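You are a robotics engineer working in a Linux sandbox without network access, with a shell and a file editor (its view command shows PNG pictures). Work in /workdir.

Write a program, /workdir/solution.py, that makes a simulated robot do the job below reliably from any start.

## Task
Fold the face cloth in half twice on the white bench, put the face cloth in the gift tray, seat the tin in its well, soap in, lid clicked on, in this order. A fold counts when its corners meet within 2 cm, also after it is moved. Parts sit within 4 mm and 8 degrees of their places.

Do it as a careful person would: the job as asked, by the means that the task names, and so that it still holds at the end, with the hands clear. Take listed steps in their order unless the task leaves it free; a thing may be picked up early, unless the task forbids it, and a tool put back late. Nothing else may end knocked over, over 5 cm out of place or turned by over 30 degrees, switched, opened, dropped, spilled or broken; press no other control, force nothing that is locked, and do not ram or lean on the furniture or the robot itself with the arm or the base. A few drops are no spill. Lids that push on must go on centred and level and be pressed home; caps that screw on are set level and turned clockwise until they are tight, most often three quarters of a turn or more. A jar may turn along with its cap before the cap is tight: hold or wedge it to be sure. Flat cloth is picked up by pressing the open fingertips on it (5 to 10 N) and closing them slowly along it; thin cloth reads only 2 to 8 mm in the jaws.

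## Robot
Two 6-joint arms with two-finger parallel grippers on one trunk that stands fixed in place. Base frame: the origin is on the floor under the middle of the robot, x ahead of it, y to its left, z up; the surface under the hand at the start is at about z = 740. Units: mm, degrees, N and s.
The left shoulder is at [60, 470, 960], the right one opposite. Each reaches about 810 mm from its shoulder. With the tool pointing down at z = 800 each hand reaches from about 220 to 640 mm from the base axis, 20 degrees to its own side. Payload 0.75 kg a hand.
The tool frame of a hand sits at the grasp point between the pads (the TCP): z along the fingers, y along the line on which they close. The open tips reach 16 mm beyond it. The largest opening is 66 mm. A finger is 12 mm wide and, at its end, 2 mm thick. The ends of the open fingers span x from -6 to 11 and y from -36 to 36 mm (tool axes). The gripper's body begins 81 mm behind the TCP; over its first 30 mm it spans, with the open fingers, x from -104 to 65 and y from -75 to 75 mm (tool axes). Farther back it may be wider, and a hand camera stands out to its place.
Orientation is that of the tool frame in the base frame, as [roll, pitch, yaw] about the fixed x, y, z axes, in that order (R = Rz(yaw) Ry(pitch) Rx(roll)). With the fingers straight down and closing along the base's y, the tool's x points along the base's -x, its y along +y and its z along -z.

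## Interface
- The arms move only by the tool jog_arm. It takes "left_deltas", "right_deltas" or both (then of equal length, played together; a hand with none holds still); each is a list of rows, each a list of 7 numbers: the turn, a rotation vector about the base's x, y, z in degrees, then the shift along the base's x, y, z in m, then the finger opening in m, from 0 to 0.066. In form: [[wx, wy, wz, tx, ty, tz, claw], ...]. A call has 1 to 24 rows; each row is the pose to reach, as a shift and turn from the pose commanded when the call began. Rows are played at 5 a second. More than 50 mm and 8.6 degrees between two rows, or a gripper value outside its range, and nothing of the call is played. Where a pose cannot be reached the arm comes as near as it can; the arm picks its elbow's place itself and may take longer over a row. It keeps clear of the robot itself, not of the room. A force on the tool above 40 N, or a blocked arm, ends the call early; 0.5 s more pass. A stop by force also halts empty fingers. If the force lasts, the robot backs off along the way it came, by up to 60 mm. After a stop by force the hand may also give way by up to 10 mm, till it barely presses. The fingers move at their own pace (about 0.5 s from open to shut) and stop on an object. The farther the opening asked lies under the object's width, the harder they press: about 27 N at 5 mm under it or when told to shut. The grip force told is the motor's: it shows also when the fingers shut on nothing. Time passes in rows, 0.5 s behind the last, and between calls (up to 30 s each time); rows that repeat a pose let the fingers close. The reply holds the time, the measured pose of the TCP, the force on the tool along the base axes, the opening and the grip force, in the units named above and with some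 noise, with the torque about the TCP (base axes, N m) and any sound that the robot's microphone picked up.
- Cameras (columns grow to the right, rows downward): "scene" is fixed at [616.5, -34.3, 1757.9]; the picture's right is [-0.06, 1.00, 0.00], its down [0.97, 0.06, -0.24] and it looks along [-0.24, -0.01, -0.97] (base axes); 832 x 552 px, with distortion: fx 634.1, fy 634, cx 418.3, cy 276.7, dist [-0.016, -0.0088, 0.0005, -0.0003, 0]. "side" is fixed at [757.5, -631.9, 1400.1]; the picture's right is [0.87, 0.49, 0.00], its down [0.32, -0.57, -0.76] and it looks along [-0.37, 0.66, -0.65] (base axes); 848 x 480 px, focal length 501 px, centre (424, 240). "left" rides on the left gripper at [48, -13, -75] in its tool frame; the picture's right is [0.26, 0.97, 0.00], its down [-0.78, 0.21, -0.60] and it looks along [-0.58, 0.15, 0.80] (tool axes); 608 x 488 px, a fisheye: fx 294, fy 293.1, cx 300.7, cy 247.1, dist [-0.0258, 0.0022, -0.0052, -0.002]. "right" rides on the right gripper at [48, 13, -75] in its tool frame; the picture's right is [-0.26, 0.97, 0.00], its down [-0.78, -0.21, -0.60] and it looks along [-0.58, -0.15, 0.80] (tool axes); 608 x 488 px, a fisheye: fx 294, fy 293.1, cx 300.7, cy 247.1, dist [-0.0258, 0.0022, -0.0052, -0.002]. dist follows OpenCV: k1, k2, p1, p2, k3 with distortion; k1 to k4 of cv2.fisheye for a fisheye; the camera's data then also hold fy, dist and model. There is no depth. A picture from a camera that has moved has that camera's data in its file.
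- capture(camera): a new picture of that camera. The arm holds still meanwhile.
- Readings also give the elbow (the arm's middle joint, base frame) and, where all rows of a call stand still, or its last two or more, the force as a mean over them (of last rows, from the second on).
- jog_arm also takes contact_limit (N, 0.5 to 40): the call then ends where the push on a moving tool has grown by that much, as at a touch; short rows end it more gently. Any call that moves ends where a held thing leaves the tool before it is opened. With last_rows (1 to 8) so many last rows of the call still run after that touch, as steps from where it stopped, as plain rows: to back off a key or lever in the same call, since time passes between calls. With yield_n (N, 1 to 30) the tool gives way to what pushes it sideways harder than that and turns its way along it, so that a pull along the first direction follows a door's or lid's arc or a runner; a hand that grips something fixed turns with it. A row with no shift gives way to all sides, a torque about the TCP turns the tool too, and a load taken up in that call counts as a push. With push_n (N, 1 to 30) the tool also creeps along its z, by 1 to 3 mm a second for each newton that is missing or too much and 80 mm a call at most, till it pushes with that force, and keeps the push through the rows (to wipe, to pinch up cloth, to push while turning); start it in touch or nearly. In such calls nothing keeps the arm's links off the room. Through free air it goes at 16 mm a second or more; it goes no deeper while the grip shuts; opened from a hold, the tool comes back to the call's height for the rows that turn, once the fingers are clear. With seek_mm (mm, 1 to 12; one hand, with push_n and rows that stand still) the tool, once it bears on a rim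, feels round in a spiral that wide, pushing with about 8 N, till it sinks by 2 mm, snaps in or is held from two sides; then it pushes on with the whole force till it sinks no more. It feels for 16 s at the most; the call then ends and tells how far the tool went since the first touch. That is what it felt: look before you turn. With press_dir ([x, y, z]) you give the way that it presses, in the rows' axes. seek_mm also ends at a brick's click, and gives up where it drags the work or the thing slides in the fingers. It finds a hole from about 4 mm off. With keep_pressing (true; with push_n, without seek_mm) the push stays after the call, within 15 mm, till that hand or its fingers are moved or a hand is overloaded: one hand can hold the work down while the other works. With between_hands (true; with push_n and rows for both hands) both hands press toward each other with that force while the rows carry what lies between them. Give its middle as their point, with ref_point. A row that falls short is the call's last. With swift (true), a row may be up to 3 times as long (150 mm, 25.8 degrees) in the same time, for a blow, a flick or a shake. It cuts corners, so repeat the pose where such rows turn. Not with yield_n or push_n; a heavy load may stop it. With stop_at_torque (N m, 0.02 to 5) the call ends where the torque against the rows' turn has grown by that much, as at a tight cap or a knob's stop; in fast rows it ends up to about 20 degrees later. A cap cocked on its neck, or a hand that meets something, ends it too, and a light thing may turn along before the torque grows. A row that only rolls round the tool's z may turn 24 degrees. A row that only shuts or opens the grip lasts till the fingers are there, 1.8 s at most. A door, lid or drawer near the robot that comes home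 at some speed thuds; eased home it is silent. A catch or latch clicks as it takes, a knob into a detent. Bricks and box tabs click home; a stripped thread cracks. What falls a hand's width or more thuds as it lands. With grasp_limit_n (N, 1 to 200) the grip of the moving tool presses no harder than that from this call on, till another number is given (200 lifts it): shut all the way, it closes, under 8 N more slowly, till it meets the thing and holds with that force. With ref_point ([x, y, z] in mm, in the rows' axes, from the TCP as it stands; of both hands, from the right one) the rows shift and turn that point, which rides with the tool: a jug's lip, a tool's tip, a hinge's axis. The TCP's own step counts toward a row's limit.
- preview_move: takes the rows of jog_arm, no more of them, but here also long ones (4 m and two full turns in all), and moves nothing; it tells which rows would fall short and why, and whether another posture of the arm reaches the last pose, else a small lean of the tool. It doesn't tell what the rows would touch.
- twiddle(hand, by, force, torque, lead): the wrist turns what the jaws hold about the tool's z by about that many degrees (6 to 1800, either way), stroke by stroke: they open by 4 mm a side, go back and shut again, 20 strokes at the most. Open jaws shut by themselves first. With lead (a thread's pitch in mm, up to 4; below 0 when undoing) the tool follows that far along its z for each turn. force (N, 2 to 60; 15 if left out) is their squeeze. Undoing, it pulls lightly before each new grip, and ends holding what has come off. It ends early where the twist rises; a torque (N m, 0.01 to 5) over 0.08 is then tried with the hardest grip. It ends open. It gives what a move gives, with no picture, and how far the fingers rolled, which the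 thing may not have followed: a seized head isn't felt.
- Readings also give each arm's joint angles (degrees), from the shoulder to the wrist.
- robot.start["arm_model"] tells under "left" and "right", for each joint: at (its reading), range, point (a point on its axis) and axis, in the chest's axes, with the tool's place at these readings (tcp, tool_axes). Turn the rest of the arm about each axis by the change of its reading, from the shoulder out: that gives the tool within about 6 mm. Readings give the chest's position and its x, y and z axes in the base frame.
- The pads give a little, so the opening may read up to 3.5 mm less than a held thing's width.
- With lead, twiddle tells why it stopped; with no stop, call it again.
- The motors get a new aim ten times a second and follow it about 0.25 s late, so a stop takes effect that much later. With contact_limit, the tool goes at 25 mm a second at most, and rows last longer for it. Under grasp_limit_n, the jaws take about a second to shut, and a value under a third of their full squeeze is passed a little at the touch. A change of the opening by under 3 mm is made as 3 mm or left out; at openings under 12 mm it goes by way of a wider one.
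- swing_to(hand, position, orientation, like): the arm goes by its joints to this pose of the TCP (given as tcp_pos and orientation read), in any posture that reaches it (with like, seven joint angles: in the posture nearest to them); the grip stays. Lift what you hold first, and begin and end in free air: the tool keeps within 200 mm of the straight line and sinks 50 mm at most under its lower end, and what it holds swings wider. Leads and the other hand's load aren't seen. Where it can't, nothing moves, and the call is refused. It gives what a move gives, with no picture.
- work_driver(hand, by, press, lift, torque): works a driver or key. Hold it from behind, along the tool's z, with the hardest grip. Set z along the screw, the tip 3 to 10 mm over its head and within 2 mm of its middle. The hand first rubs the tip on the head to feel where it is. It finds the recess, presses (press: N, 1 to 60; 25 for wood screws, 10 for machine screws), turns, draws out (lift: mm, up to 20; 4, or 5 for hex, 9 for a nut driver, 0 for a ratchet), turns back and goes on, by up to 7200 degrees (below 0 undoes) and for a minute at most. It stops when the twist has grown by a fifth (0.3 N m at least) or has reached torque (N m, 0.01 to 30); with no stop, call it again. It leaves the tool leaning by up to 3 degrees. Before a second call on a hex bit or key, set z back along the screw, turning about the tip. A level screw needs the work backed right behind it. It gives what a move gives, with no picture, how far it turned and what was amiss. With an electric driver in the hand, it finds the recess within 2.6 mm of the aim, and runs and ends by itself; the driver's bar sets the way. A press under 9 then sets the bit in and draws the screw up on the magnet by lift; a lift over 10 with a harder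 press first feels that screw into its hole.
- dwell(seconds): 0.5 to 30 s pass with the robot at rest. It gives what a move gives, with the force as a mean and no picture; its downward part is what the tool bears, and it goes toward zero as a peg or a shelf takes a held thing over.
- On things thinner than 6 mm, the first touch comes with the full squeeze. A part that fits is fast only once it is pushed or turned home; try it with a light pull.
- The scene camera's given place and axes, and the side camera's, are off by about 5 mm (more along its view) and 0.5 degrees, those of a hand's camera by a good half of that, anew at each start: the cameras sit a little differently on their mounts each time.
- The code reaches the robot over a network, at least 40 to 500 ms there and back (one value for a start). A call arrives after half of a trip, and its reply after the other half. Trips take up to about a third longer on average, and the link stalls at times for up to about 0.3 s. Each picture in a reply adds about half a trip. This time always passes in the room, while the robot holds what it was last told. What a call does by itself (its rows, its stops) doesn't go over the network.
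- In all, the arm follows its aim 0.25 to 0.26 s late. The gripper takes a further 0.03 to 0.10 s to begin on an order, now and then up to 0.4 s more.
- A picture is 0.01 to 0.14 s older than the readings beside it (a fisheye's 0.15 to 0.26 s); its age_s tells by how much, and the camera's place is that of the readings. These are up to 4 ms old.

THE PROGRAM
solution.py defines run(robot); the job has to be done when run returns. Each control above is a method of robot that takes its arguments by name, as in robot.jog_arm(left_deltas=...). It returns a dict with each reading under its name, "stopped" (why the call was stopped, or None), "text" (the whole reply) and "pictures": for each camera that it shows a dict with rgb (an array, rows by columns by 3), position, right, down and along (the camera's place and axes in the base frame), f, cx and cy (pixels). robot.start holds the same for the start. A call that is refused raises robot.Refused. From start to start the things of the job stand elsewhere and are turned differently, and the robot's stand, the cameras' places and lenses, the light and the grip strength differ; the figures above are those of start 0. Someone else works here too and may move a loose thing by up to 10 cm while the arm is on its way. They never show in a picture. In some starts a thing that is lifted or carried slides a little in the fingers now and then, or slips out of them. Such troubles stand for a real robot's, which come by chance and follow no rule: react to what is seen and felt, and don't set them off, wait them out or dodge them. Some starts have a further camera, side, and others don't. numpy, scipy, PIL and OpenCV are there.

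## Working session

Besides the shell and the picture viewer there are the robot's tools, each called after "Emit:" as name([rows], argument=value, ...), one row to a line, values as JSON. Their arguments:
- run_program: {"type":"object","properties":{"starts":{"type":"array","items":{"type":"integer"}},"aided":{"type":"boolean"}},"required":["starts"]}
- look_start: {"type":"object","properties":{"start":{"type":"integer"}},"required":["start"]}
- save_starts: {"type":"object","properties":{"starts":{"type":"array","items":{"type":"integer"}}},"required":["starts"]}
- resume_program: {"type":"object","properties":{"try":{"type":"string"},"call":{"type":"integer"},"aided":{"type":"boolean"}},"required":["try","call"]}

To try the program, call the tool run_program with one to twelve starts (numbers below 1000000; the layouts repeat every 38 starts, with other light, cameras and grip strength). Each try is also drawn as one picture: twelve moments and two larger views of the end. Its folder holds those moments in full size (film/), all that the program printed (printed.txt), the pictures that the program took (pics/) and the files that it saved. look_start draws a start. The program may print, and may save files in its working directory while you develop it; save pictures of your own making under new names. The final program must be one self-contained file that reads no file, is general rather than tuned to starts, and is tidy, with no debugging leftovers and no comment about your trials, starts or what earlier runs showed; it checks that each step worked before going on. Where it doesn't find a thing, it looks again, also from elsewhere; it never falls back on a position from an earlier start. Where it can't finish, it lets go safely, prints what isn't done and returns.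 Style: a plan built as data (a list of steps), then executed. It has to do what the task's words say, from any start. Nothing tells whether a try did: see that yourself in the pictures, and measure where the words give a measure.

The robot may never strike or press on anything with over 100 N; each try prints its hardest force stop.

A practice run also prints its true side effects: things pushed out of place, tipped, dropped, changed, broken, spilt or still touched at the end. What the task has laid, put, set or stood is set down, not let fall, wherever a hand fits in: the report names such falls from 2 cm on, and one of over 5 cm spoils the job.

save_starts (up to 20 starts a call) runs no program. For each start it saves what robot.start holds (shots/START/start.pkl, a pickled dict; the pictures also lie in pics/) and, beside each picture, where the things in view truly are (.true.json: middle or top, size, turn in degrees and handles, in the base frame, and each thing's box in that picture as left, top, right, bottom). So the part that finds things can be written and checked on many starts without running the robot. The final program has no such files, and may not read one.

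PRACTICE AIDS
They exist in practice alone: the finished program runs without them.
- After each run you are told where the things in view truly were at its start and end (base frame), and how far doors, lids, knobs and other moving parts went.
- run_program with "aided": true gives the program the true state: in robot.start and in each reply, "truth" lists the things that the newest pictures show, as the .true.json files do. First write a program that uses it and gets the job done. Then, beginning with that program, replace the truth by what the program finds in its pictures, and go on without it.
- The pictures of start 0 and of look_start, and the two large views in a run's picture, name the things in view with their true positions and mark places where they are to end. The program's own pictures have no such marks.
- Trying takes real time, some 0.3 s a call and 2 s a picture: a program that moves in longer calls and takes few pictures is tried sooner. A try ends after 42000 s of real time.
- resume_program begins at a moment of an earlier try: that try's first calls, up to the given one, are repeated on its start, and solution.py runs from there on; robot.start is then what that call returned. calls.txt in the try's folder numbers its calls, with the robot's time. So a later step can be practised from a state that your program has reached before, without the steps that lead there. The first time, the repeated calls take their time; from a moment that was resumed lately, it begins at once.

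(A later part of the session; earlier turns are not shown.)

```bash
cd /workdir; cat src/a_base.py src/b_view.py
```

```text
"""Folds a face cloth twice, lays it in a gift tray and packs a soap tin beside it.

Lengths are in mm, angles in degrees and forces in N. A pose is a 4 x 4 matrix.
The world frame is the base frame, with its height tied to the bench top.
"""
import copy
from collections import namedtuple
from contextlib import suppress
from itertools import chain, product

import cv2
import numpy as np

BENCH = 740.0
WORK_AREA = (170.0, 930.0, -620.0, 640.0)   # x from, x to, y from, y to
UP = np.array([0.0, 0.0, 1.0])
HANDS = ("left", "right")
SIDE = {"left": 1, "right": -1}
EDGE_SLOPE = 0.008                          # least change per pixel that counts as an edge

OPEN = 66.0
FINGERTIPS = (5.5, 0.0, 16.0)               # in the tool frame
WRIST = (0.0, 0.0, -200.0)
REACH = 584.0                               # from shoulder to wrist
PLAY = np.array([0.2, 0.58, 0.44, 0.07, 0.09, 0.12])   # by how much each joint trails its command

# The tray in its own frame: x runs toward the end with the well.
TRAY_HALF = (151.0, 111.0)
TRAY_WALL, TRAY_HEIGHT, TRAY_FLOOR = 6.0, 28.0, 5.0
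DIVIDER_X, BLOCK_HEIGHT = 70.0, 15.0
WELL_X, WELL_RADIUS = 112.0, 26.6
COMPARTMENT_X = -37.5
TIN_TOP = 33.0                              # above the bench, when seated
TIN_BORE = 24.7                             # radius
LID_RISE = 3.2                              # of the lid's top above the tin's, when clicked on
LID_RING = (18.0, 22.0)                     # radii of the gold ring on the lid


class Trouble(Exception):
    """A step did not go as meant and has to be begun anew."""


class Undone(Trouble):
    """The step before this one has to be done again."""


# ---------------------------------------------------------------- geometry

def unit(vector):
    vector = np.asarray(vector, float)
    return vector / np.linalg.norm(vector, axis=-1, keepdims=True)


def heading(azimuth):
    return np.array([np.cos(np.radians(azimuth)), np.sin(np.radians(azimuth)), 0.0])


def azimuth_of(vector):
    return float(np.degrees(np.arctan2(vector[1], vector[0])))


def wrapped(angle):
    return (angle + 180.0) % 360.0 - 180.0


def level(point, height):
    return np.array([point[0], point[1], height], float)


def turn(vector):
    return cv2.Rodrigues(np.radians(np.asarray(vector, float)))[0]


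def turn_vector(rotation):
    skew = (rotation - rotation.T)[[2, 0, 1], [1, 2, 0]] / 2
    sine = np.linalg.norm(skew)
    return skew * np.degrees(np.arctan2(sine, (np.trace(rotation) - 1) / 2)) / max(sine, 1e-12)


def frame(position=(0, 0, 0), rotation=np.eye(3)):
    pose = np.eye(4)
    pose[:3, :3], pose[:3, 3] = rotation, position
    return pose


def inverse(pose):
    return frame(-pose[:3, 3] @ pose[:3, :3], pose[:3, :3].T)


def place(pose, points):
    return np.asarray(points, float) @ pose[:3, :3].T + pose[:3, 3]


def nudged(pose, step, pivot=None):
    """The pose shifted by step[:3] and turned by step[3:] about the pivot or its own origin."""
    pivot, rotation = pose[:3, 3] if pivot is None else pivot, turn(step[3:])
    return frame(pivot + rotation @ (pose[:3, 3] - pivot) + step[:3], rotation @ pose[:3, :3])


def moved(pose, shift):
    return frame(pose[:3, 3] + shift, pose[:3, :3])


def step_between(start, end):
    return np.r_[end[:3, 3] - start[:3, 3], turn_vector(end[:3, :3] @ start[:3, :3].T)]


def solve(misfit, guess, spread, scale, rounds=4):
    """Robust least squares for unknowns that are expected within spread of zero."""
    x, spread = np.array(guess, float), np.asarray(spread, float)
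    for _ in range(rounds):
        error = misfit(x)
        slopes = np.array([(misfit(x + dx) - error) / 1e-3 for dx in np.eye(len(x)) * 1e-3])
        weighted = slopes / (1 + (error / scale) ** 2)
        x -= np.linalg.solve(weighted @ slopes.T + np.diag(spread ** -2.0), weighted @ error + x / spread ** 2)
    return x


# ---------------------------------------------------------------- pictures

def stated_pose(picture):
    u, _, v = np.linalg.svd(np.array([picture["right"], picture["down"], picture["along"]], float).T)
    return frame(picture["position"], u @ v)


def sample(image, pixels):
    """Image values at fractional pixels, given as an array of rows x columns x 2."""
    return cv2.remap(image, pixels.astype(np.float32), None, cv2.INTER_LINEAR, borderMode=cv2.BORDER_CONSTANT)


class Chart:
    """A grid on a level plane, for looking at a picture as from straight above."""

    def __init__(self, height, cell, area=WORK_AREA):
        self.cell, self.origin = cell, np.array([area[0], area[2], height])
        x, y = np.meshgrid(np.arange(area[0], area[1], cell), np.arange(area[2], area[3], cell))
        self.points = np.dstack([x, y, np.full_like(x, height)]).astype(float)

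    @classmethod
    def around(cls, point, radius, cell):
        return cls(point[2], cell, (point[0] - radius, point[0] + radius, point[1] - radius, point[1] + radius))

    def world(self, cells):
        cells = np.asarray(cells, float)
        return self.origin + self.cell * np.concatenate([cells, 0 * cells[..., :1]], -1)


class View:
    """A picture, its lens and the pose of the camera that took it. white is how that camera tends to see the bench."""

    def __init__(self, picture, pose, white=None):
        self.pose = pose
        self.focal = np.array([picture["f"], picture.get("fy", picture["f"])], float)
        self.centre = np.array([picture["cx"], picture["cy"]], float)
        self.fisheye = picture.get("model") == "fisheye"
        self.dist = np.array(picture.get("dist", [0.0] * 5), float)
        self.rgb = cv2.GaussianBlur(np.asarray(picture["rgb"], np.float32)[..., :3], (0, 0), 0.7)
        self.clear = np.zeros(self.rgb.shape[:2], np.uint8)
        self.clear[2:-2, 2:-2] = 1
        if self.fisheye:
            rows, columns = np.indices(self.clear.shape)
            self.clear[np.hypot(columns - self.centre[0], rows - self.centre[1]) > self.focal[0]] = 0
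        self.white = self.bench_colour(white)
        red, green, blue = np.moveaxis((self.rgb + 6) / self.white, 2, 0)
        self.warm = (red - blue) / (red + blue)
        self.teal = (green - red) / (green + red)
        self.yellow = (green - blue) / (green + blue)
        self.light = (red + green + blue) / 3
        self.tone = np.sqrt(np.dstack([red, green, blue]))
        self.brown, self.gold, self.green = red - blue, green - blue, green - red
        self.shade = np.sqrt(self.light)
        self.dim = np.minimum(self.rgb.max(2), 110) / 400

    def bench_colour(self, white):
        usual, purity = (np.full(3, 180.0, np.float32), 0.6) if white is None else (white, 0.88)
        colours = sample(self.rgb, self.project(Chart(BENCH, 8.0).points)).reshape(-1, 3) + 6
        shares = colours / usual
        colours = colours[shares.min(1) > np.maximum(purity * shares.max(1), 0.45)]
        if len(colours) < 50:
            return usual
        brightness = colours.sum(1)
        return np.median(colours[brightness >= np.median(brightness)], 0)

    def posed(self, pose):
        view = copy.copy(self)
        view.pose = pose
        return view

    def project(self, points):
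        x, y, z = np.moveaxis((np.asarray(points, float) - self.pose[:3, 3]) @ self.pose[:3, :3], -1, 0)
        k = self.dist
        if self.fisheye:
            radius = np.hypot(x, y) + 1e-9
            angle = np.minimum(np.arctan2(radius, z), 1.4)
            a = angle ** 2
            gain = angle * (1 + a * (k[0] + a * (k[1] + a * (k[2] + a * k[3])))) / radius
            x, y = x * gain, y * gain
        else:
            x, y = x / np.maximum(z, 1.0), y / np.maximum(z, 1.0)
            a = x * x + y * y
            b = np.minimum(a, 1.5)
            gain = 1 + b * (k[0] + b * (k[1] + b * k[4]))
            x, y = (x * gain + 2 * k[2] * x * y + k[3] * (a + 2 * x * x),
                    y * gain + 2 * k[3] * x * y + k[2] * (a + 2 * y * y))
        return np.stack([x, y], -1) * self.focal + self.centre

    def hide(self, corners):
        """Marks what the convex body with these corners covers."""
        pixels = self.project(corners[:, None] + np.linspace(0, 1, 3)[:, None, None, None] * (corners - corners[:, None]))
        cv2.fillConvexPoly(self.clear, cv2.convexHull(pixels.reshape(-1, 2).round().astype(np.int32)), 0)

    def at(self, image, points):
        pixels = self.project(points)
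        return sample(image, pixels) if pixels.ndim == 3 else sample(image, pixels.reshape(1, -1, 2))[0]

    def sees(self, points):
        return self.at(self.clear, points) > 0

    def across(self, edge, offsets):
        """Pixels and normals of an edge, and the picture's slope at these offsets from it."""
        pixels = self.project(edge.points)
        along = unit(self.project(edge.points + 0.1 * edge.tangents) - pixels + 1e-12)
        normals = along[:, ::-1] * [-1, 1]
        section = pixels[:, None] + normals[:, None] * offsets[:, None]
        profile = np.mean([sample(getattr(self, edge.channel), section + along[:, None] * k) for k in (-1.5, 0, 1.5)], 0)
        slope = np.gradient(profile, offsets, axis=1)
        if slope.ndim == 3:
            return pixels, normals, np.linalg.norm(slope, axis=2)
        return pixels, normals, edge.sign * slope if edge.sign else np.abs(slope)

    def match(self, edge, reach):
        """For each point of an edge, the strongest slope within reach: its pixel, normal and whether there is one."""
        offsets = np.arange(-reach - 1, reach + 1.1, 0.5)
        pixels, normals, slope = self.across(edge, offsets)
        inner = slope[:, 1:-1]
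        peaks = inner * (inner >= slope[:, :-2]) * (inner >= slope[:, 2:])
        best = 1 + np.argmax(peaks * (1 - 0.6 * (offsets[1:-1] / (reach + 1)) ** 2), 1)
        before, top, after = (slope[np.arange(len(best)), best + k] for k in (-1, 0, 1))
        offset = offsets[best] + 0.25 * np.clip((before - after) / np.minimum(before - 2 * top + after, -1e-9), -1, 1)
        found = pixels + normals * offset[:, None]
        good = (top > EDGE_SLOPE) & (top >= np.maximum(before, after)) & (np.abs(offset) < reach)
        return found, normals, good & (sample(self.clear, found[None])[0] > 0)


# An edge shows in one channel of a view, as a rise (sign 1) or fall (-1) toward its right, or either way (0).
Edge = namedtuple("Edge", "points tangents channel sign")
Fit = namedtuple("Fit", "pose support seen")


def line(start, end, count, channel="tone", sign=0):
    start, end = np.array(start, float), np.array(end, float)
    return Edge(np.linspace(start, end, count), np.tile(unit(end - start), (count, 1)), channel, sign)


def circle(radius, height, channel="tone", sign=0, centre=(0, 0), count=48):
    angles = np.arange(count) * 2 * np.pi / count
    out = np.stack([np.cos(angles), np.sin(angles), 0 * angles], 1)
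    return Edge(out * radius + [*centre, height], np.cross(UP, out), channel, sign)


def posed_edges(view, shape, pose):
    """The shape's edges that show in the view, each in the shape's frame and in the world."""
    return [(edge, edge._replace(points=place(pose, edge.points), tangents=edge.tangents @ pose[:3, :3].T))
            for edge in shape(place(inverse(pose), view.pose[:3, 3]))]


def scan_shape(view, shape, guess, spread, start):
    """Tries many steps from the guess, and returns the one that lays the shape on the most edges."""
    offsets, rows, motions = np.arange(-60.0, 61.0), [], []
    for edge, posed in posed_edges(view, shape, nudged(guess, start)):
        pixels, normals, slope = view.across(posed, offsets)
        free = sample(view.clear, pixels[:, None] + normals[:, None] * offsets[:, None])
        rows.append(np.maximum(slope, 0) / (np.abs(slope) + 2 * EDGE_SLOPE) * free)
        motions.append([((view.project(place(nudged(guess, start + dx), edge.points)) - pixels) * normals).sum(1) / 0.01
                        for dx in np.eye(6) * 0.01])
    table, motion = np.vstack(rows).astype(np.float32), np.hstack(motions)
    random = np.random.default_rng(0)
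    steps = random.normal(size=(6000, 6)) * spread
    for blur, scatter in ((2.0, 0.3), (1.5, 0.15), (1.0, 0.07), (0.7, 0.0)):
        columns = np.clip(np.rint((steps - start) @ motion).astype(int) + 60, 0, 120)
        score = cv2.GaussianBlur(table, (13, 1), blur)[np.arange(len(table)), columns].mean(1)
        best = steps[np.argsort(0.004 * ((steps / spread) ** 2).sum(1) - score)[:60]]
        steps = np.repeat(best, 60, 0) + random.normal(size=(3600, 6)) * spread * scatter
    return best[0]


def fit_shape(views, shape, guess, spread, reaches, pivot=None, start=(0,) * 6):
    """Moves a shape's edges onto those in the views, searching less widely each round.

    shape(eye) lists the edges that show from an eye in the shape's frame. In the result, support is
    the share of the points in sight that lie on an edge, and seen is the share that is in sight.
    """
    x = np.array(start, float)
    for reach in reaches:
        pose, matches, in_sight, total = nudged(guess, x, pivot), [], 0, 0
        for view in views:
            parts = []
            for edge, posed in posed_edges(view, shape, pose):
                found, normals, good = view.match(posed, reach)
                visible = view.sees(posed.points)
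                parts.append(np.hstack([edge.points, found, normals])[good & visible])
                in_sight, total = in_sight + visible.sum(), total + len(visible)
            matches.append((view, *np.hsplit(np.vstack(parts), [3, 5])))

        def misfit(step):
            trial = nudged(guess, step, pivot)
            return np.concatenate([((view.project(place(trial, points)) - found) * normals).sum(1)
                                   for view, points, found, normals in matches])

        x = solve(misfit, x, spread, max(reach / 5, 0.6), rounds=3)
    return Fit(nudged(guess, x, pivot), np.sum(np.abs(misfit(x)) < 0.8) / max(in_sight, 1), in_sight / total)


# ---------------------------------------------------------------- the fingers

def finger_edges(_eye):
    """The outline of the fully open fingers as a hand camera sees it, in the tool frame."""
    outline = (((14.61, 13.85, -14), (9.12, 1.72, 13.6), 20), ((6.67, -0.2, 16), (0.26, -0.2, 16), 5),
               ((-1.99, 0, 13.6), (-14.09, 3.07, -24), 24))
    return [line(*(np.add([start, end], [0, OPEN / 2, 0]) * [1, side, 1]), count, "dim", side)
            for side in (-1, 1) for start, end, count in outline]


def finger_bodies(opening):
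    """Corners of convex bodies that hold the fingers and their knuckles, in the tool frame."""
    blade = [(10, -1.2, 17), (-2.5, -1.2, 17), (10, 2, 17), (-2.5, 2, 17), (22, -1.2, -45), (-24, 3, -45),
             (23, 30, -45), (-24, 30, -45)]
    knuckle = [(21, -1.2, -29), (21, 26, -29), (-24, 3, -45), (-24, 40, -40), (24, -1.2, -70), (24, 45, -70),
               (-40, 3, -70), (-40, 60, -70)]
    return [(np.array(body) + [0, opening / 2, 0]) * [1, side, 1] for body in (blade, knuckle) for side in (-1, 1)]


# ---------------------------------------------------------------- the tray

def tray_outline(eye):
    """The edges between tray and bench, anticlockwise."""
    x, y = TRAY_HALF
    right, left = (0 if side * eye[1] > y else TRAY_HEIGHT for side in (-1, 1))
    closed, low = 0 if eye[0] < -x else TRAY_HEIGHT, 0 if eye[0] > x else BLOCK_HEIGHT
    sides = (((5 - x, -y, right), (x - 5, -y, right), 48), ((x, 12 - y, low), (x, y - 12, low), 34),
             ((x - 5, y, left), (5 - x, y, left), 48), ((-x, y - 5, closed), (-x, 5 - y, closed), 34))
    return [line(*side, "brown", -1) for side in sides]


def tray_edges(eye):
    x, y, top = TRAY_HALF[0] - TRAY_WALL, TRAY_HALF[1] - TRAY_WALL, TRAY_HEIGHT
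    edges = tray_outline(eye) + [circle(WELL_RADIUS, BLOCK_HEIGHT, centre=(WELL_X, 0))]
    edges += [line((at, 5 - y, top), (at, y - 5, top), 30) for at in (-x, DIVIDER_X, DIVIDER_X + TRAY_WALL)]
    for side in (-y, y):
        edges += [line((5 - x, side, top), (DIVIDER_X - 5, side, top), 30), line((82, side, top), (x, side, top), 10)]
    return edges


def search_tray(view, yaws):
    """The place and turn of the wooden rectangle that has bare bench round it."""
    chart = Chart(BENCH + TRAY_HEIGHT / 2, 5.0)
    wood = (view.warm > 0.17) & (view.yellow < 0.33)
    evidence = np.where(wood, 1.0, np.where(view.light > 0.5, -1.0, 0.0)).astype(np.float32) * view.clear
    evidence = view.at(evidence, chart.points)
    grid = Chart.around(np.zeros(3), 220, chart.cell).points
    best = (0.3, None)
    for yaw in yaws:
        beyond = (np.abs(grid @ turn(UP * yaw))[..., :2] - TRAY_HALF).max(2)
        kernel = np.select([beyond < -40, beyond < 0, beyond < 25], [0.3, 1.0, -1.0]).astype(np.float32)
        score = cv2.filter2D(evidence, -1, kernel / np.abs(kernel).sum(), borderType=cv2.BORDER_CONSTANT)
        _, peak, _, cell = cv2.minMaxLoc(score)
        if peak > best[0]:
            best = (peak, frame(level(chart.world(cell), BENCH), turn(UP * yaw)))
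    return best[1]


def upright(pose):
    return frame(level(pose[:3, 3], BENCH), turn(UP * azimuth_of(pose[:3, 0])))


def fit_tray(views, guess, spread, pivot=None):
    outline = fit_shape(views, tray_outline, guess, spread, (20, 12, 6, 4), pivot)
    start = step_between(*(pose @ frame(place(inverse(guess), guess[:3, 3] if pivot is None else pivot))
                           for pose in (guess, outline.pose)))
    return fit_shape(views, tray_edges, guess, spread, (4, 3, 2), pivot, start)


def find_tray(view, spread, yaw=None):
    """The tray's pose from one view, or None. yaw is its turn where that is roughly known."""
    rough = search_tray(view, range(0, 180, 4) if yaw is None else yaw + np.arange(-32, 33, 4))
    if rough is None:
        return None
    flips = (0, 180) if yaw is None else (0,)
    fit = max((fit_tray([view], rough @ frame(rotation=turn(UP * flip)), spread) for flip in flips),
              key=lambda each: each.support)
    return fit if fit.support > 0.55 and fit.seen > 0.4 else None
```

```bash
cd /workdir; cat src/h_pack.py src/y_plan.py
```

```text
# ---------------------------------------------------------------- packing the tin

CARRY_HEIGHT = 46.0   # of a part's foot above the bench


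def righting(pose):
    """The least turn that stands the pose's z axis upright."""
    return turn(unit(np.cross(pose[:3, 2], UP) + 1e-12) * tilt_of(pose))


def lean_of(pose):
    return 180 - tilt_of(pose)


def facing(pose):
    return azimuth_of(pose[:3, 1]) - 90


def hull_of(part, pose):
    ring = circle(part.radius + 1.5, 1.0, count=12).points
    return place(pose, np.vstack([ring, ring - UP * (part.height + 2)]))


def well_point(job, height):
    return level(place(job.tray, (WELL_X, 0, 0)), BENCH + height)


def well_azimuth(job):
    """The way the left hand faces at the well."""
    square = azimuth_of(job.tray[:3, 0]) + 90
    return square + np.clip(wrapped(job.rig.left.toward(well_point(job, 0)) - square), -45, 45)


def grasp_pose(arm, part, pose, azimuth, lean):
    """The hand tilts with the part. Where it cannot, it only rolls with it."""
    tilt, ahead = -turn_vector(righting(pose)), heading(azimuth)
    tilted, rolled = (frame(pose[:3, 3], turn(each)) @ tool_pose(-UP * part.depth, azimuth, lean, point=FINGERTIPS)
                      for each in (tilt, ahead * (tilt @ ahead)))
    return tilted if arm.reaches(tilted) and lean_of(tilted) < max(lean + 5, 42) else rolled


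def holding(held, top, azimuth):
    """The tool pose that has the held part upright with its top at this point."""
    rotation = righting(held)
    rotation = turn(UP * (azimuth - facing(rotation))) @ rotation
    return frame(top - rotation @ held[:3, 3], rotation)


def best_azimuth(job, part, pose, lean, obstacles):
    """The way to face a part that suits the arm's joints and leaves the fingers room."""
    arm = job.rig.left

    def merit(swing):
        grasp = grasp_pose(arm, part, pose, arm.toward(pose[:3, 3]) + swing, lean)
        fingers = place(grasp, [(5, side * 37, z) for side in (-1, 1) for z in (16, 0)])
        room = np.linalg.norm(obstacles[:, None, :2] - fingers[:, :2], axis=2).min()
        return min(arm.margin([moved(grasp, UP * 90), grasp]), 18) + 2 * min(room, 14) - abs(swing) / 15

    return arm.toward(pose[:3, 3]) + max(range(-100, 101, 20), key=merit)


def lean_for(job, spot):
    """The least lean with which the left hand reaches the well and, if a moderate lean will do, the spot."""
    arm = job.rig.left
    at_well = arm.least_lean(lambda lean: [tool_pose(well_point(job, height), well_azimuth(job), lean, point=FINGERTIPS)
                                           for height in (15, 90)], 15)
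    at_spot = (lean for lean in range(at_well, 34) if arm.reaches(tool_pose(spot + UP * 85, arm.toward(spot), lean, point=FINGERTIPS)))
    return 3 + next(at_spot, at_well)


def likely_spots(job, part, scene):
    """Where the part may be: where the scene camera sees its like, and what a look along the bench shows."""
    yield from spots(scene, part, Chart(BENCH + part.height + 3, 2.0), 5, 40)
    for y in np.arange(-140, 281, 140) + job.tray[1, 3]:
        target = np.array([job.near_edge + 90, y, BENCH + part.height + 3])
        job.rig.follow({"left": [job.aim("left", target, 190)]}, step=44, opening=OPEN, hold=2)
        yield from spots(job.rig.look("left"), part, Chart.around(target, 170, 1.5), 2, 40)


def look_all_round(job, part, spot):
    """Looks from three sides for a part that may have tumbled. Returns its fit, or None."""
    rig, views = job.rig, []
    for swing in (55, 0, -55):
        with suppress(Trouble):
            pose = job.aim("left", spot, 125, swing, 12)
            if rig.left.margin([pose]) > -20:
                rig.follow({"left": [pose]}, step=44, opening=OPEN, hold=2)
                views.append(rig.look("left"))
    return find_tumbled(views, part, spot) if len(views) > 1 else None


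def spot_part(job, part):
    """Finds a part from afar and makes sure of it from above. Returns its pose and the hand's azimuth and lean for it."""
    rig, arm = job.rig, job.rig.left
    job.park()
    scene = rig.look("scene")
    update_tray(job, scene)
    others = [spot for each in (SOAP, LID) if each is not part
              for spot in spots(scene, each, Chart(BENCH + each.height + 3, 2.0), 1)]
    walls = place(job.tray, np.vstack([edge.points for edge in tray_edges(UP)[5:]]))
    obstacles = np.vstack([walls] + [circle(LID.radius, 0).points + spot for spot in others])
    last_seen = [level(job.last_seen[part.name], BENCH + part.height + 3)] if part.name in job.last_seen else []

    def plausible(point):
        return point[0] > job.near_edge and (part is not TIN or all(np.linalg.norm((point - other)[:2]) > 25 for other in others))

    for spot in chain(last_seen, filter(plausible, likely_spots(job, part, scene))):
        note("spot", spot)
        lean = lean_for(job, spot)
        above = moved(grasp_pose(arm, part, frame(spot), best_azimuth(job, part, frame(spot), lean, obstacles), lean), UP * 85)
        if arm.margin([above]) < -20:
            continue
        rig.follow({"left": [above]}, step=44, opening=OPEN, hold=2)
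        fit = find_part(rig.look("left"), part, spot, 60, (0, 10, 20, 30) if over_tray(job, spot, 30) else (0,))
        fit = fit if fit and plausible(fit.pose[:3, 3]) else None
        probe(job, "spot", (part.name, fit))
        if last_seen or not fit:
            fit = look_all_round(job, part, spot) or fit
            probe(job, "spot", (part.name, fit))
        if fit:
            job.last_seen[part.name], lean = fit.pose[:3, 3], lean_for(job, fit.pose[:3, 3])
            return fit.pose, best_azimuth(job, part, fit.pose, lean, obstacles), lean
    raise Trouble("the %s was not found" % part.name)


def fetch(job, part):
    """Picks a part up with the lean that the hand needs at the well. Returns its pose in the tool frame."""
    rig, arm = job.rig, job.rig.left
    pose, azimuth, lean = spot_part(job, part)
    if tilt_of(pose) > 19:
        stand_up(job, part, pose)
        raise Trouble("the %s had tumbled and has been set down" % part.name)
    grasp = grasp_pose(arm, part, pose, azimuth, lean)
    if arm.margin([moved(grasp, UP * 65), grasp]) < -20:
        raise Trouble("the %s is out of reach" % part.name)
    rig.follow({"left": [moved(grasp, UP * 65)]})
    for _ in range(3):
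        rig.settle("left", moved(grasp, pose[:3, 2] * (part.depth + 9)), within=1.5, tries=3)
        fit = fit_part(rig.look("left"), part, pose, 0.7)
        probe(job, "hover", (part.name, fit))
        if fit.support < part.support:
            raise Trouble("the %s has moved" % part.name)
        pose, before = fit.pose, pose
        grasp = grasp_pose(arm, part, pose, azimuth, lean)
        if np.linalg.norm(pose[:3, 3] - before[:3, 3]) < 2.5:
            break
    held = take(job, part, pose, grasp)
    if abs(lean_of(inverse(pose) @ grasp) - lean) > 4:
        lay_aside(job, part, held)
        raise Trouble("the %s lay askew and has been set down" % part.name)
    return held


def take(job, part, pose, grasp):
    rig, arm = job.rig, job.rig.left
    rig.follow({"left": [grasp]}, step=6, hold=1)
    rig.grip(["left"], 0, grasp_limit_n=part.squeeze)
    probe(job, "gripped", (part.name, Fit(pose, 1, 1)))
    if not holds(arm, part):
        raise Trouble("the %s was missed" % part.name)
    job.way_down = {"left": [moved(grasp, UP * CARRY_HEIGHT), grasp]}
    return inverse(arm.pose) @ pose


def stand_up(job, part, pose):
    """Takes a part that leans or lies by its level diameter, and sets it down as nearly upright as the wrist allows."""
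    arm, middle, tilt = job.rig.left, middle_of(part, pose), tilt_of(pose)
    falling = azimuth_of(pose[:3, 2]) if tilt < 165 else arm.toward(middle)
    least = arm.least_lean(lambda lean: [tool_pose(job.free_spot + UP * 70, arm.toward(job.free_spot), lean, point=FINGERTIPS)], -15)
    choices = []
    for way, lean in product((1, -1), range(-25, 41, 5)):
        grasp = tool_pose(middle, falling + 90 * (1 - way), lean, point=np.subtract(FINGERTIPS, (0, 0, 6)))
        pitch = np.clip(lean + way * tilt, least + 2, 42) - lean
        margin = arm.margin([moved(grasp, UP * 85), grasp])
        choices.append((min(margin, 10) * 3 - max(tilt - way * pitch, 15) - abs(lean - 10) / 4, margin, grasp, pitch))
    _, margin, grasp, pitch = max(choices, key=lambda choice: choice[0])
    note("stand up", tilt, margin, lean_of(grasp), pitch)
    if margin < -20:
        raise Trouble("the %s is out of reach" % part.name)
    job.rig.follow({"left": [moved(grasp, UP * 85)]})
    job.rig.settle("left", moved(grasp, UP * 36), within=1.5, tries=3)
    lay_aside(job, part, take(job, part, pose, grasp), pitch)


def lay_aside(job, part, held, pitch=0.0):
    """Sets a part down on the free bench, where it comes to stand upright. On the way the hand leans so much farther."""
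    rig, arm = job.rig, job.rig.left
    rotation = turn(UP * (arm.toward(job.free_spot) - facing(arm.pose))) @ arm.pose[:3, :3] @ turn([0, pitch, 0])
    down = frame(job.free_spot - rotation @ middle_of(part, held), rotation)
    down = moved(down, UP * (BENCH - hull_of(part, down @ held)[:, 2].min()))
    lifted = moved(arm.pose, UP * max(22, BENCH + CARRY_HEIGHT - hull_of(part, arm.pose @ held)[:, 2].min()))
    try:
        rig.follow({"left": [lifted, moved(down, UP * CARRY_HEIGHT), down]}, step=14, hold=2)
    finally:
        job.last_seen[part.name] = place(arm.pose, held[:3, 3])
    job.way_down = {}


def holds(arm, part):
    return abs(arm.width + 1 - 2 * part.radius) < 5


def in_hand(job, view, part, held):
    """Where the part now sits in the fingers. The view is masked where the part covers it."""
    arm = job.rig.left
    for doubt in (0.6, 1.8):
        fit = fit_part(view, part, arm.pose @ held, doubt)
        probe(job, "held", (part.name, fit))
        if fit.support > 0.6 and holds(arm, part):
            view.hide(hull_of(part, fit.pose))
            return inverse(arm.pose) @ fit.pose
    raise Trouble("the %s has slipped" % part.name)


def sight_mouth(job, view, part):
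    """The middle of the mouth that the part goes to, from a close view, or None if the tray is not where it was."""
    tray = fit_tray([view], job.tray, [4, 4, 1.5, 0.5, 0.5, 1.5], well_point(job, BLOCK_HEIGHT))
    mouth = fit_shape([view], part.mouth_edges, tray.pose @ frame((WELL_X, 0, part.mouth)), [0.7, 0.7, 0.3, 0.01, 0.01, 0.01], (5, 3, 2))
    probe(job, "well", (tray, mouth))
    if tray.support < 0.6 or mouth.support < 0.5:
        return None
    job.tray = upright(tray.pose)
    return mouth.pose[:3, 3]


def above_well(job, part, held):
    pose = holding(held, well_point(job, max(part.mouth + 24, CARRY_HEIGHT) + part.height), well_azimuth(job))
    if not job.rig.left.reaches(pose, -6):
        raise Trouble("the well is out of reach with this hold")
    return pose


def beside_tray(job, part, held, along=WELL_X - 20):
    point = place(job.tray, (min(along, WELL_X - 20), -TRAY_HALF[1] - 37, 0))
    return holding(held, level(point, BENCH + CARRY_HEIGHT + part.height), well_azimuth(job))


def foot_of(job, part, held):
    return job.rig.left.pose @ held @ frame(-UP * part.height)


def bring_to_well(job, part, held):
    """Lifts the part and carries it along the tray's near wall, between the cloth and the other parts."""
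    rig, arm = job.rig, job.rig.left
    top = place(arm.pose, held[:3, 3])
    lifted = holding(held, level(top, max(BENCH + CARRY_HEIGHT + part.height, top[2] + 22)), facing(arm.pose))
    rig.follow({"left": [lifted]}, step=14, hold=1)
    along = place(inverse(job.tray), top)[0] + 25
    detour = [] if over_tray(job, top) else [beside_tray(job, part, held, along), beside_tray(job, part, held)]
    rig.follow({"left": detour + [above_well(job, part, held)]}, step=26, hold=2)


def centre(job, part, held):
    """Centres the part just above the mouth. Returns the hold and the mouth's middle, or None for it if the tray has moved."""
    rig = job.rig
    view = rig.look("left")
    held = in_hand(job, view, part, held)
    mouth = sight_mouth(job, view, part)
    for tolerance in () if mouth is None else (0.75, 0.9, 1.3, 2.2):
        rig.settle("left", holding(held, mouth + UP * (part.height + 5), well_azimuth(job)), within=tolerance)
        view = rig.look("left")
        held = in_hand(job, view, part, held)
        tray = fit_shape([view], tray_edges, job.tray, [2, 2, 1.5, 0.5, 0.5, 0.5], (8, 5, 3, 2), mouth)
        foot = foot_of(job, part, held)
        note("miss", foot[:3, 3] - mouth, tilt_of(foot), "tray", tray.support, place(tray.pose, (WELL_X, 0, part.mouth)) - mouth)
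        if tray.support < 0.55 or np.linalg.norm(place(tray.pose, (WELL_X, 0, part.mouth)) - mouth) > 3.5:
            break
        if np.hypot(*(foot[:2, 3] - mouth[:2])) < tolerance and tilt_of(foot) < 2.5:
            return held, mouth
    return held, None


def lower(job, part, held, mouth, depth):
    """Takes the part's foot this deep past the mouth, and returns how deep it got."""
    job.rig.sink("left", foot_of(job, part, held)[2, 3] - mouth[2] + depth)
    note("short", foot_of(job, part, held)[2, 3] - mouth[2] + depth)
    return mouth[2] - foot_of(job, part, held)[2, 3]


def feel_in(job, part, held, mouth):
    """Feels for the way in where the part has landed on the rim, and returns how deep it got."""
    arm = job.rig.left
    direction = unit(-UP - 0.13 * heading(arm.toward(mouth)))
    job.rig.grip(["left"], 0, 6, push_n=5, press_dir=direction.tolist(), seek_mm=3.5)
    note("sought", mouth[2] - foot_of(job, part, held)[2, 3])
    return mouth[2] - foot_of(job, part, held)[2, 3]


def put_in(job, part, enter):
    """Fetches a part and lets it go once enter(held, mouth) has got it in."""
    rig, arm, held = job.rig, job.rig.left, fetch(job, part)
    try:
        bring_to_well(job, part, held)
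        for _ in range(6):
            held, mouth = centre(job, part, held)
            if mouth is not None and enter(held, mouth):
                break
            rig.follow({"left": [moved(arm.pose, UP * 22)]}, step=5, hold=1)
            if mouth is None:
                rig.follow({"left": [beside_tray(job, part, held)]}, step=26, hold=1)
                update_tray(job, rig.look("scene"))
            rig.follow({"left": [above_well(job, part, held)]}, step=26, hold=2)
        else:
            raise Trouble("the %s does not go in" % part.name)
    finally:
        job.last_seen[part.name] = place(arm.pose, held[:3, 3])
    release(job, part)


def release(job, part):
    """Opens the fingers and lifts them clear. Where they are caught inside the tin's rim, they first rise out of it."""
    rig, arm, opening = job.rig, job.rig.left, 2 * part.radius + 7
    job.way_down = {}
    for _ in range(4):
        rig.grip(["left"], opening, 3)
        probe(job, "opened", (part.name, None))
        if arm.width > opening - 3:
            break
        rig.grip(["left"], 2 * part.radius - 5)
        rig.follow({"left": [moved(arm.pose, UP * 9)]}, step=3, hold=2)
    rig.follow({"left": [moved(arm.pose, UP * 22)]}, step=7)


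def view_well(job):
    """A close view of the well, and the pose that the top of the seated tin has in it."""
    rig = job.rig
    for _ in range(3):
        rig.follow({"left": [reaching(rig.left, well_point(job, 80), well_azimuth(job), 20)]}, opening=OPEN, hold=2)
        view = rig.look("left")
        tray = fit_tray([view], job.tray, [4, 4, 1.5, 0.5, 0.5, 1.5], well_point(job, BLOCK_HEIGHT))
        if tray.support > 0.55:
            return view, tray.pose @ frame((WELL_X, 0, TIN_TOP))
        job.park()
        update_tray(job, rig.look("scene"))
    raise Trouble("the well was not found")


def rim_in_place(view, seat):
    rim = fit_shape([view], rim_edges, seat, [1, 1, 2, 2, 2, 0.01], (6, 4, 3, 2))
    note("rim", rim.support, rim.pose[:3, 3] - seat[:3, 3], tilt_of(rim.pose))
    return rim.support > 0.6 and np.linalg.norm(rim.pose[:3, 3] - seat[:3, 3]) < 3.5 and tilt_of(rim.pose) < 5


def lid_on_tin(job):
    """The lid's pose, and how much higher it is than when clicked on. None where it has not gone over the tin's rim."""
    view, seat = view_well(job)
    home = place(seat, UP * LID_RISE)
    fit = find_part(view, LID, home, 20, (0, 7))
    probe(job, "seated", ("lid", fit))
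    if fit is None:
        return None
    job.last_seen[LID.name] = fit.pose[:3, 3]
    off = place(fit.pose, -UP * LID.height) - (home - UP * LID.height)
    note("lid", off, tilt_of(fit.pose))
    return (fit.pose, off[2]) if np.hypot(*off[:2]) < 4.2 and off[2] < 6 else None


def seat_tin(job):
    def enter(held, mouth):
        return lower(job, TIN, held, mouth, BLOCK_HEIGHT - TRAY_FLOOR + 1) > 6.5 or feel_in(job, TIN, held, mouth) > 6.5
    put_in(job, TIN, enter)


def tin_is_seated(job):
    return rim_in_place(*view_well(job))


def add_soap(job):
    """Sinks the soap into the tin until the fingertips are just above the rim."""
    def enter(held, mouth):
        return lower(job, SOAP, held, mouth, job.rig.left.tips[2] - foot_of(job, SOAP, held)[2, 3] - 4.5) > 3
    put_in(job, SOAP, enter)


def soap_is_in(job):
    view, seat = view_well(job)
    found = spots(view, SOAP, Chart.around(seat[:3, 3], 60, 1.0), 1)
    return rim_in_place(view, seat) and any(np.linalg.norm(spot - seat[:3, 3]) < 8 for spot in found)


def set_lid(job):
    def enter(held, mouth):
        return lower(job, LID, held, mouth, 5.5) > 2.8 or feel_in(job, LID, held, mouth) > 4.5
    job.rig.sounds = ""
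    put_in(job, LID, enter)


def lid_is_set(job):
    return lid_on_tin(job) is not None


def click_lid(job):
    """Presses on the middle of the lid, harder and harder until it snaps. A lid that lies askew is only nudged level."""
    rig, arm = job.rig, job.rig.left
    found = lid_on_tin(job)
    if found is None:
        raise Undone("the lid is not on the tin")
    lid = found[0]
    uphill = level(lid[2, :3], 0)
    touch = reaching(arm, place(lid, 45 * uphill) + UP * 5, well_azimuth(job), 12)
    rig.grip(["left"], 0, grasp_limit_n=200)
    rig.settle("left", touch, within=1.5)
    rig.follow({"left": [moved(touch, -UP * 6)]}, step=2)
    for force in (19, 26, 32) if tilt_of(lid) < 5 else (8,):
        rig.press("left", force, [0] * 12)
        note("press", force, rig.sounds)
        if "snap" in rig.sounds:
            break
    rig.press("left", 1, [0] * 8)
    rig.follow({"left": [moved(arm.pose, UP * 25)]}, step=7)


def lid_has_clicked(job):
    found = lid_on_tin(job)
    return found is not None and "snap" in job.rig.sounds and tilt_of(found[0]) < 5 and found[1] < 2.5


# ---------------------------------------------------------------- the plan

Step = namedtuple("Step", "name action check tries")

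PLAN = [
    Step("get to know the left arm", calibrate_left, None, 4),
    Step("get to know the right arm", calibrate_right, None, 4),
    Step("fold the cloth once", fold_away, cloth_is_halved, 4),
    Step("fold the cloth a second time", fold_across, cloth_is_quartered, 4),
    Step("lay the cloth in the tray", carry_cloth, cloth_is_in_tray, 4),
    Step("seat the tin in its well", seat_tin, tin_is_seated, 8),
    Step("put the soap in the tin", add_soap, soap_is_in, 8),
    Step("set the lid on the tin", set_lid, lid_is_set, 8),
    Step("click the lid on", click_lid, lid_has_clicked, 5),
]


def attempt(job, step):
    """Does a step once. Returns by how many steps that has brought the job on."""
    done = True
    for function in filter(None, (step.action, step.check)):
        try:
            done = function(job) or function is step.action
        except Trouble as trouble:
            print("%s: %s" % (step.name, trouble))
            job.let_go_safely()
            if isinstance(trouble, Undone):
                return -1
            done = False
    if not done:
        print("%s: not achieved in this attempt" % step.name)
    return int(done)


def carry_out(job, plan):
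    """Works through the plan for as long as each step has tries left. Returns the steps that are not done."""
    tries, index = [step.tries for step in plan], 0
    while index < len(plan) and tries[index]:
        tries[index] -= 1
        index += attempt(job, plan[index])
    return plan[index:]


def run(robot):
    job = Job(robot)
    not_done = carry_out(job, PLAN)
    job.let_go_safely()
    print("Not done: %s." % "; ".join(step.name for step in not_done) if not_done else "All done.")
```

```bash
cd /workdir; cat src/c_parts.py src/c_tumbled.py src/d_cloth.py
```

```text
# ---------------------------------------------------------------- the round parts

def drum_outline(eye, radius, height, rounding, channel, sign):
    """The silhouette of an upright drum with rounded edges whose top centre is the origin."""
    ring = circle(radius - rounding, 0, channel, sign)
    out, sight = unit(ring.points), unit(eye - ring.points + UP * height / 2)
    facing = (out * sight).sum(1, keepdims=True)
    normals = unit(out * np.abs(sight[:, 2:]) - UP * facing)
    points = ring.points - UP * np.where(facing > 0, height - rounding, rounding) + rounding * normals
    edges = [ring._replace(points=points)]
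    if np.hypot(*eye[:2]) > 1.5 * radius:
        for side in (-1, 1):
            foot = radius * heading(azimuth_of(eye) + side * np.degrees(np.arccos(radius / np.hypot(*eye[:2]))))
            edges.append(line(*[foot - UP * rounding, foot - UP * (height - rounding)][::-side], 5, channel, sign))
    return edges


def tin_edges(eye):
    """The rim shows against the tin's inside and, where that glares, still against the near wall. Blur makes it look wider."""
    outer = circle(TIN.radius + 0.2, 0, "shade", -1, count=96)
    near = outer.points @ eye > 0
    rim = [circle(TIN_BORE, 0, "shade", 1, count=72), outer._replace(points=outer.points[near], tangents=outer.tangents[near])]
    return rim + drum_outline(eye, TIN.radius + 0.2, TIN.height, 0.3, "tone", 0)


def rim_edges(_eye):
    """The tin in its well mirrors the wood, so only its rim shows."""
    return [circle(TIN_BORE, 0, "shade", 1, count=90), circle(TIN.radius, 0, "brown", 1, count=90)]


def well_edges(_eye):
    return [circle(WELL_RADIUS, 0, count=90)]


def soap_edges(eye):
    return drum_outline(eye, SOAP.radius, SOAP.height, 5.4, "gold", -1)


def lid_edges(eye):
    ring = [circle(LID_RING[0], 0, "gold", 1), circle(LID_RING[1], 0, "gold", -1)]
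    return ring + drum_outline(eye, LID.radius, LID.height, 0.5, "tone", 0)


def band(cell, inner, outer):
    """A kernel that averages over a ring, and the outward direction in each of its cells."""
    x, y = np.meshgrid(*[np.arange(-int(40 / cell), int(40 / cell) + 1) * cell] * 2)
    ring = ((np.hypot(x, y) >= inner) & (np.hypot(x, y) <= outer)).astype(np.float32)
    return ring / ring.sum(), np.arctan2(y, x).astype(np.float32)


def ring_mean(image, cell, inner, outer):
    return cv2.filter2D(image.astype(np.float32), -1, band(cell, inner, outer)[0])


def soap_evidence(view, chart):
    gold = np.clip((view.at(view.yellow * view.clear, chart.points) - 0.19) / 0.07, 0, 1)
    return ring_mean(gold, chart.cell, 0, 18) - ring_mean(gold, chart.cell, 28, 36)


def lid_evidence(view, chart):
    yellow = view.at(view.yellow * view.clear, chart.points)
    ridge = cv2.morphologyEx(yellow, cv2.MORPH_TOPHAT, np.ones((int(10 / chart.cell) | 1,) * 2))
    gold = np.clip(ridge / 0.05 - 0.2, 0, 1)
    not_metal = ring_mean(yellow > 0.22, chart.cell, 0, 13) + ring_mean(view.at(view.light, chart.points) < 0.4, chart.cell, 0, 22)
    return 1.3 * (ring_mean(gold, chart.cell, 18, 22) - ring_mean(gold, chart.cell, 0, 14) - not_metal
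                  - 0.5 * ring_mean(gold, chart.cell, 25, 27))


def tin_evidence(view, chart):
    shade, clear = view.at(view.shade, chart.points), cv2.erode(view.at(view.clear, chart.points), np.ones((5, 5)))
    slope_y, slope_x = np.gradient(cv2.GaussianBlur(shade, (0, 0), 0.8), chart.cell)
    size = (slope_x ** 2 + slope_y ** 2 + 0.006 ** 2) / np.maximum(clear, 1e-6)
    kernel, outward = band(chart.cell, TIN.radius - 3, TIN.radius + 1)
    round_edge = (cv2.filter2D(((slope_x ** 2 - slope_y ** 2) / size).astype(np.float32), -1, kernel * np.cos(2 * outward))
                  + cv2.filter2D((2 * slope_x * slope_y / size).astype(np.float32), -1, kernel * np.sin(2 * outward)))
    not_metal = (view.at(view.yellow, chart.points) > 0.08) | (view.at(view.teal, chart.points) > 0.2) | (shade < 0.55)
    return 1.3 * round_edge - 2 * ring_mean(not_metal, chart.cell, 0, 22)


# A part's frame lies at the middle of its top. The fingertips take it at depth below that. In pictures, its tilts are
# allowed for one after the other, and a fit needs this much support. It goes into or onto a mouth this high above the
# bench with these edges. Lying anyhow, it is known by its rings (radius and depth, the two outer ones first), which
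# have to match this well, and by the least and greatest share of gold on its top.
Part = namedtuple("Part", "name radius height depth squeeze tilts support evidence edges mouth mouth_edges rings match gold")
TIN = Part("tin", 26.0, 28.0, 12.0, 14.0, (7.0,), 0.43, tin_evidence, tin_edges, BLOCK_HEIGHT, well_edges,
           ((26, 0), (26, 28), (TIN_BORE, 26.7)), 0.44, (0.0, 0.04))
SOAP = Part("soap", 22.0, 24.0, 13.5, 20.0, (0.01, 8.0), 0.5, soap_evidence, soap_edges, TIN_TOP, rim_edges,
            ((20.4, 1.6), (20.4, 22.4)), 0.38, (0.75, 1.0))
LID = Part("lid", 28.0, 13.0, 9.5, 18.0, (7.0,), 0.5, lid_evidence, lid_edges, TIN_TOP, rim_edges,
           ((28, 0), (28, 13), (LID_RING[0], 0), (LID_RING[1], 0)), 1.1, (0.26, 0.42))


def spots(view, part, chart, most=3, apart=12):
    """The likeliest places of a part's top, best first."""
    evidence, found = part.evidence(view, chart), []
    while len(found) < most:
        _, peak, _, cell = cv2.minMaxLoc(evidence)
        if peak < 0.25:
            break
        found.append(chart.world(cell))
        cv2.circle(evidence, cell, int(apart / chart.cell), 0, -1)
    return found


def fit_part(view, part, guess, doubt=1.0):
    best = None
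    for tilt in part.tilts:
        step, spread = np.zeros(6), doubt * np.array([3, 3, 2.5, tilt, tilt, 0.01])
        for _ in range(2):
            step = scan_shape(view, part.edges, guess, spread, step)
        fit = fit_shape([view], part.edges, guess, spread, (3, 2, 2), start=step)
        if best is None or fit.support > best.support + 0.12:
            best = fit
        if best.support > 0.75:
            break
    return best


def find_part(view, part, near, radius, rises=(0,)):
    """The best fit of a part that stands about upright within radius of a point, or so much higher. Else None."""
    fits = [fit_part(view, part, frame(spot))
            for rise in rises for spot in spots(view, part, Chart.around(near + UP * rise, radius + 40, 1.0))]
    fit = max((each for each in fits if each.seen > 0.6), key=lambda each: each.support, default=None)
    return fit if fit and fit.support > part.support else None


def tilt_of(pose):
    return float(np.degrees(np.arccos(np.clip(pose[2, 2], -1, 1))))


def middle_of(part, pose):
    return place(pose, -UP * part.height / 2)


# ---------------------------------------------------------------- parts that lie anyhow

BLURS = (4.0, 3.0, 2.2, 1.6, 1.2, 0.9, 0.6)


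def edge_fields(view):
    """For each blur and pixel: how surely an edge runs there, times the cosine and sine of twice its direction."""
    down, right = np.gradient(view.tone, axis=(0, 1))
    doubled = ((down - 1j * right) ** 2).sum(2) / ((down ** 2 + right ** 2).sum(2) + 0.008 ** 2) * view.clear
    return {blur: cv2.GaussianBlur(np.dstack([doubled.real, doubled.imag]).astype(np.float32), (0, 0), blur) for blur in BLURS}


def ring_match(view, field, part, middles, axes):
    """How well those of the part's rings that would show lie on edges, for each of many middles and axes."""
    side = unit(np.cross(axes, [1.0, 0.01, 0.01]))
    out, along = (np.einsum("mk,knd->nmd", each[:, :2], [side, np.cross(axes, side)]) for each in circle(1.0, 0, count=24)[:2])
    middles, axes, total = middles[:, None], axes[:, None], 0.0
    for radius, depth in part.rings:
        points = middles + axes * (part.height / 2 - depth) + out * radius
        sight = view.pose[:3, 3] - points
        rise = (sight * axes).sum(2, keepdims=True)
        if radius == part.rings[0][0]:
            shows = (rise[..., 0] * (part.height / 2 - depth) > 0) | ((sight * out).sum(2) > 0)
        else:
            shows = (rise[..., 0] > 0) & (np.linalg.norm(out * radius + (sight / rise - axes) * depth, axis=2) < part.radius - 1)
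        pixels = view.project(points)
        way = unit(view.project(points + 0.1 * along) - pixels + 1e-9) @ [1, 1j]
        total = total + (((sample(field, pixels) @ [1, 1j] / way ** 2).real - 0.2) * shows).sum(1) / 36
    return total


def fit_tumbled(views, fields, part, near, random):
    """The pose close to a point that suits the views best, with any tilt, and how well it does."""
    middles = near + random.uniform(-1, 1, (2400, 3)) * [12, 12, 18]
    axes = unit(random.normal(size=middles.shape))
    for blur in BLURS:
        score = 0.01 * axes[:, 2] + np.mean([ring_match(view, field[blur], part, middles, axes) for view, field in zip(views, fields)], 0)
        best = np.repeat(np.argsort(-score)[:20], 18)
        middle, axis = middles[best[0]], axes[best[0]]
        flips = random.choice([1, -1], (len(best), 1), p=[0.85, 0.15])
        middles = middles[best] + random.normal(size=(len(best), 3)) * 0.5 * blur
        axes = unit(axes[best] * flips + random.normal(size=middles.shape) * 0.03 * blur)
    side = unit(np.cross(axis, [1.0, 0.01, 0.01]))
    return Fit(frame(middle + axis * part.height / 2, np.array([side, np.cross(axis, side), axis]).T), score.max(), 1.0)


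def has_its_colour(views, part, pose):
    view = max(views, key=lambda each: unit(each.pose[:3, 3] - pose[:3, 3]) @ pose[:3, 2])
    top = place(pose, np.vstack([circle(radius, 0).points for radius in (5, 12, 20)]))
    return part.gold[0] <= np.mean(view.at(view.yellow, top) > 0.13) <= part.gold[1]


def find_tumbled(views, part, near):
    """The fit of a part that lies anyhow within some 70 mm of a point, from views from several sides. Else None."""
    fields, random = [edge_fields(view) for view in views], np.random.default_rng(0)
    best, guesses = None, Chart.around(level(near, BENCH + 28), 70, 24).points.reshape(-1, 3) + (10, 10, 0)
    for _ in range(2):
        fits = [fit_tumbled(views, fields, part, guess, random) for guess in guesses] + [best] * bool(best)
        best = max((fit for fit in fits if has_its_colour(views, part, fit.pose)), key=lambda fit: fit.support, default=None)
        guesses = [middle_of(part, best.pose)] * 6 if best else []
    note("tumbled", best and (best.support, tilt_of(best.pose)))
    return best if best and best.support > part.match else None


# ---------------------------------------------------------------- the cloth and the bench

def cloth_mask(view, points):
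    """Which of the points the cloth covers in the view."""
    teal, green = (view.at(image, points) for image in (view.teal, view.green))
    sure = (teal > 0.12) & view.sees(points)
    if sure.sum() < 50:
        return np.zeros_like(sure)
    share = 0.5 if view.fisheye else 0.8
    return ((teal > share * np.median(teal[sure])) | (green > 0.5 * np.median(green[sure]))) & view.sees(points)


def cloth_outline(view, height=3.0):
    """Points round the largest teal patch, anticlockwise and about 1 mm apart, or None."""
    chart = Chart(BENCH + height, 1.0)
    patch = cv2.morphologyEx(cloth_mask(view, chart.points).astype(np.uint8), cv2.MORPH_OPEN, np.ones((3, 3)))
    contour = max(cv2.findContours(patch, cv2.RETR_EXTERNAL, cv2.CHAIN_APPROX_NONE)[0], key=cv2.contourArea, default=None)
    return chart.world(contour[::-1, 0]) if contour is not None and cv2.contourArea(contour) > 3000 else None


def cloth_end(view, point, outward, lanes):
    """How far beyond the point the cloth ends, on lines that lie these distances to its left. None where that is hidden."""
    along = np.arange(-50.0, 60.0, 0.5)
    points = point + np.cross(UP, outward) * np.asarray(lanes, float)[:, None, None] + outward * along[:, None]
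    cloth, bare = cloth_mask(view, points), view.sees(points) & (view.at(view.light, points) > 0.45)
    last = len(along) - 1 - np.argmax(cloth[:, ::-1], 1)
    ends = [along[k] for lane, k in enumerate(last) if k > 4 and cloth[lane, k - 4] and bare[lane, k + 8:k + 32].any()]
    return float(np.median(ends)) if len(ends) >= 3 else None


def outline_edge(outline):
    tangents = unit(np.roll(outline, -4, 0) - np.roll(outline, 4, 0) + 1e-9)
    return Edge(outline[::8], tangents[::8], "green", -1)


def area_of(outline):
    return cv2.contourArea(outline[:, :2].astype(np.float32))


def corners_of(outline, azimuth=None):
    """The near left, near right, far right and far left corner of an outline that is about square to the azimuth."""
    if azimuth is None:
        azimuth = (cv2.minAreaRect(outline[:, :2].astype(np.float32))[2] + 45) % 90 - 45
    corners = []
    for diagonal in (135, -135, -45, 45):
        index = np.argmax(outline @ heading(azimuth + diagonal))
        sides = [cv2.fitLine(outline[(index + way * np.arange(8, 40)) % len(outline), :2].astype(np.float32),
                             cv2.DIST_HUBER, 0, 0.01, 0.01).ravel() for way in (-1, 1)]
        normals = np.array([[-side[1], side[0]] for side in sides], float)
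        crossing = np.linalg.lstsq(normals, [normal @ side[2:] for normal, side in zip(normals, sides)], rcond=None)[0]
        sharp = np.linalg.norm(crossing - outline[index, :2]) < 10
        corners.append(level(crossing, outline[index, 2]) if sharp else outline[index])
    return np.array(corners)


def outer_corner(outline, outward):
    """The right-angled corner that just encloses all layers where the outline points that way."""
    axes = turn(UP * (outward - 45))
    tip = outline[np.argmax(outline @ heading(outward))]
    return axes @ (outline[np.linalg.norm(outline - tip, axis=1) < 30] @ axes).max(0)


def bench_edges(view, inside):
    """The x of the bench's near edge and the y of its right edge, given points that lie on the bench."""
    chart = Chart(BENCH, 2.0)
    light, seen = view.at(view.light, chart.points), view.sees(chart.points)
    found = []
    for axis in (0, 1):
        places = chart.points[0, :, 0] if axis == 0 else chart.points[:, 0, 1]
        before, after = (np.roll(light, shift, 1 - axis) for shift in (1, -1))
        rise = np.clip(after - before - 0.02, 0, 0.15) * np.roll(seen, 5, 1 - axis) * (np.roll(light, -4, 1 - axis) > 0.6)
        length = rise.sum(axis) / 0.15 * chart.cell * (places < inside[:, axis].min() - 3) * (places > places[5])
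        found.append(places[np.argmax(length)] if length.max() > 100 else inside[:, axis].min())
    return found


def clutter(view):
    """Points of the bench plane that are covered by something other than the cloth."""
    chart = Chart(BENCH, 3.0)
    light, yellow, teal = (view.at(image, chart.points) for image in (view.light, view.yellow, view.teal))
    near_cloth = cv2.dilate((teal > 0.1).astype(np.uint8), np.ones((7, 7))) > 0
    covered = ((light < 0.58) | (yellow > 0.08)) & ~near_cloth & view.sees(chart.points)
    return chart.points[cv2.morphologyEx(covered.astype(np.uint8), cv2.MORPH_OPEN, np.ones((2, 2))) > 0]
```

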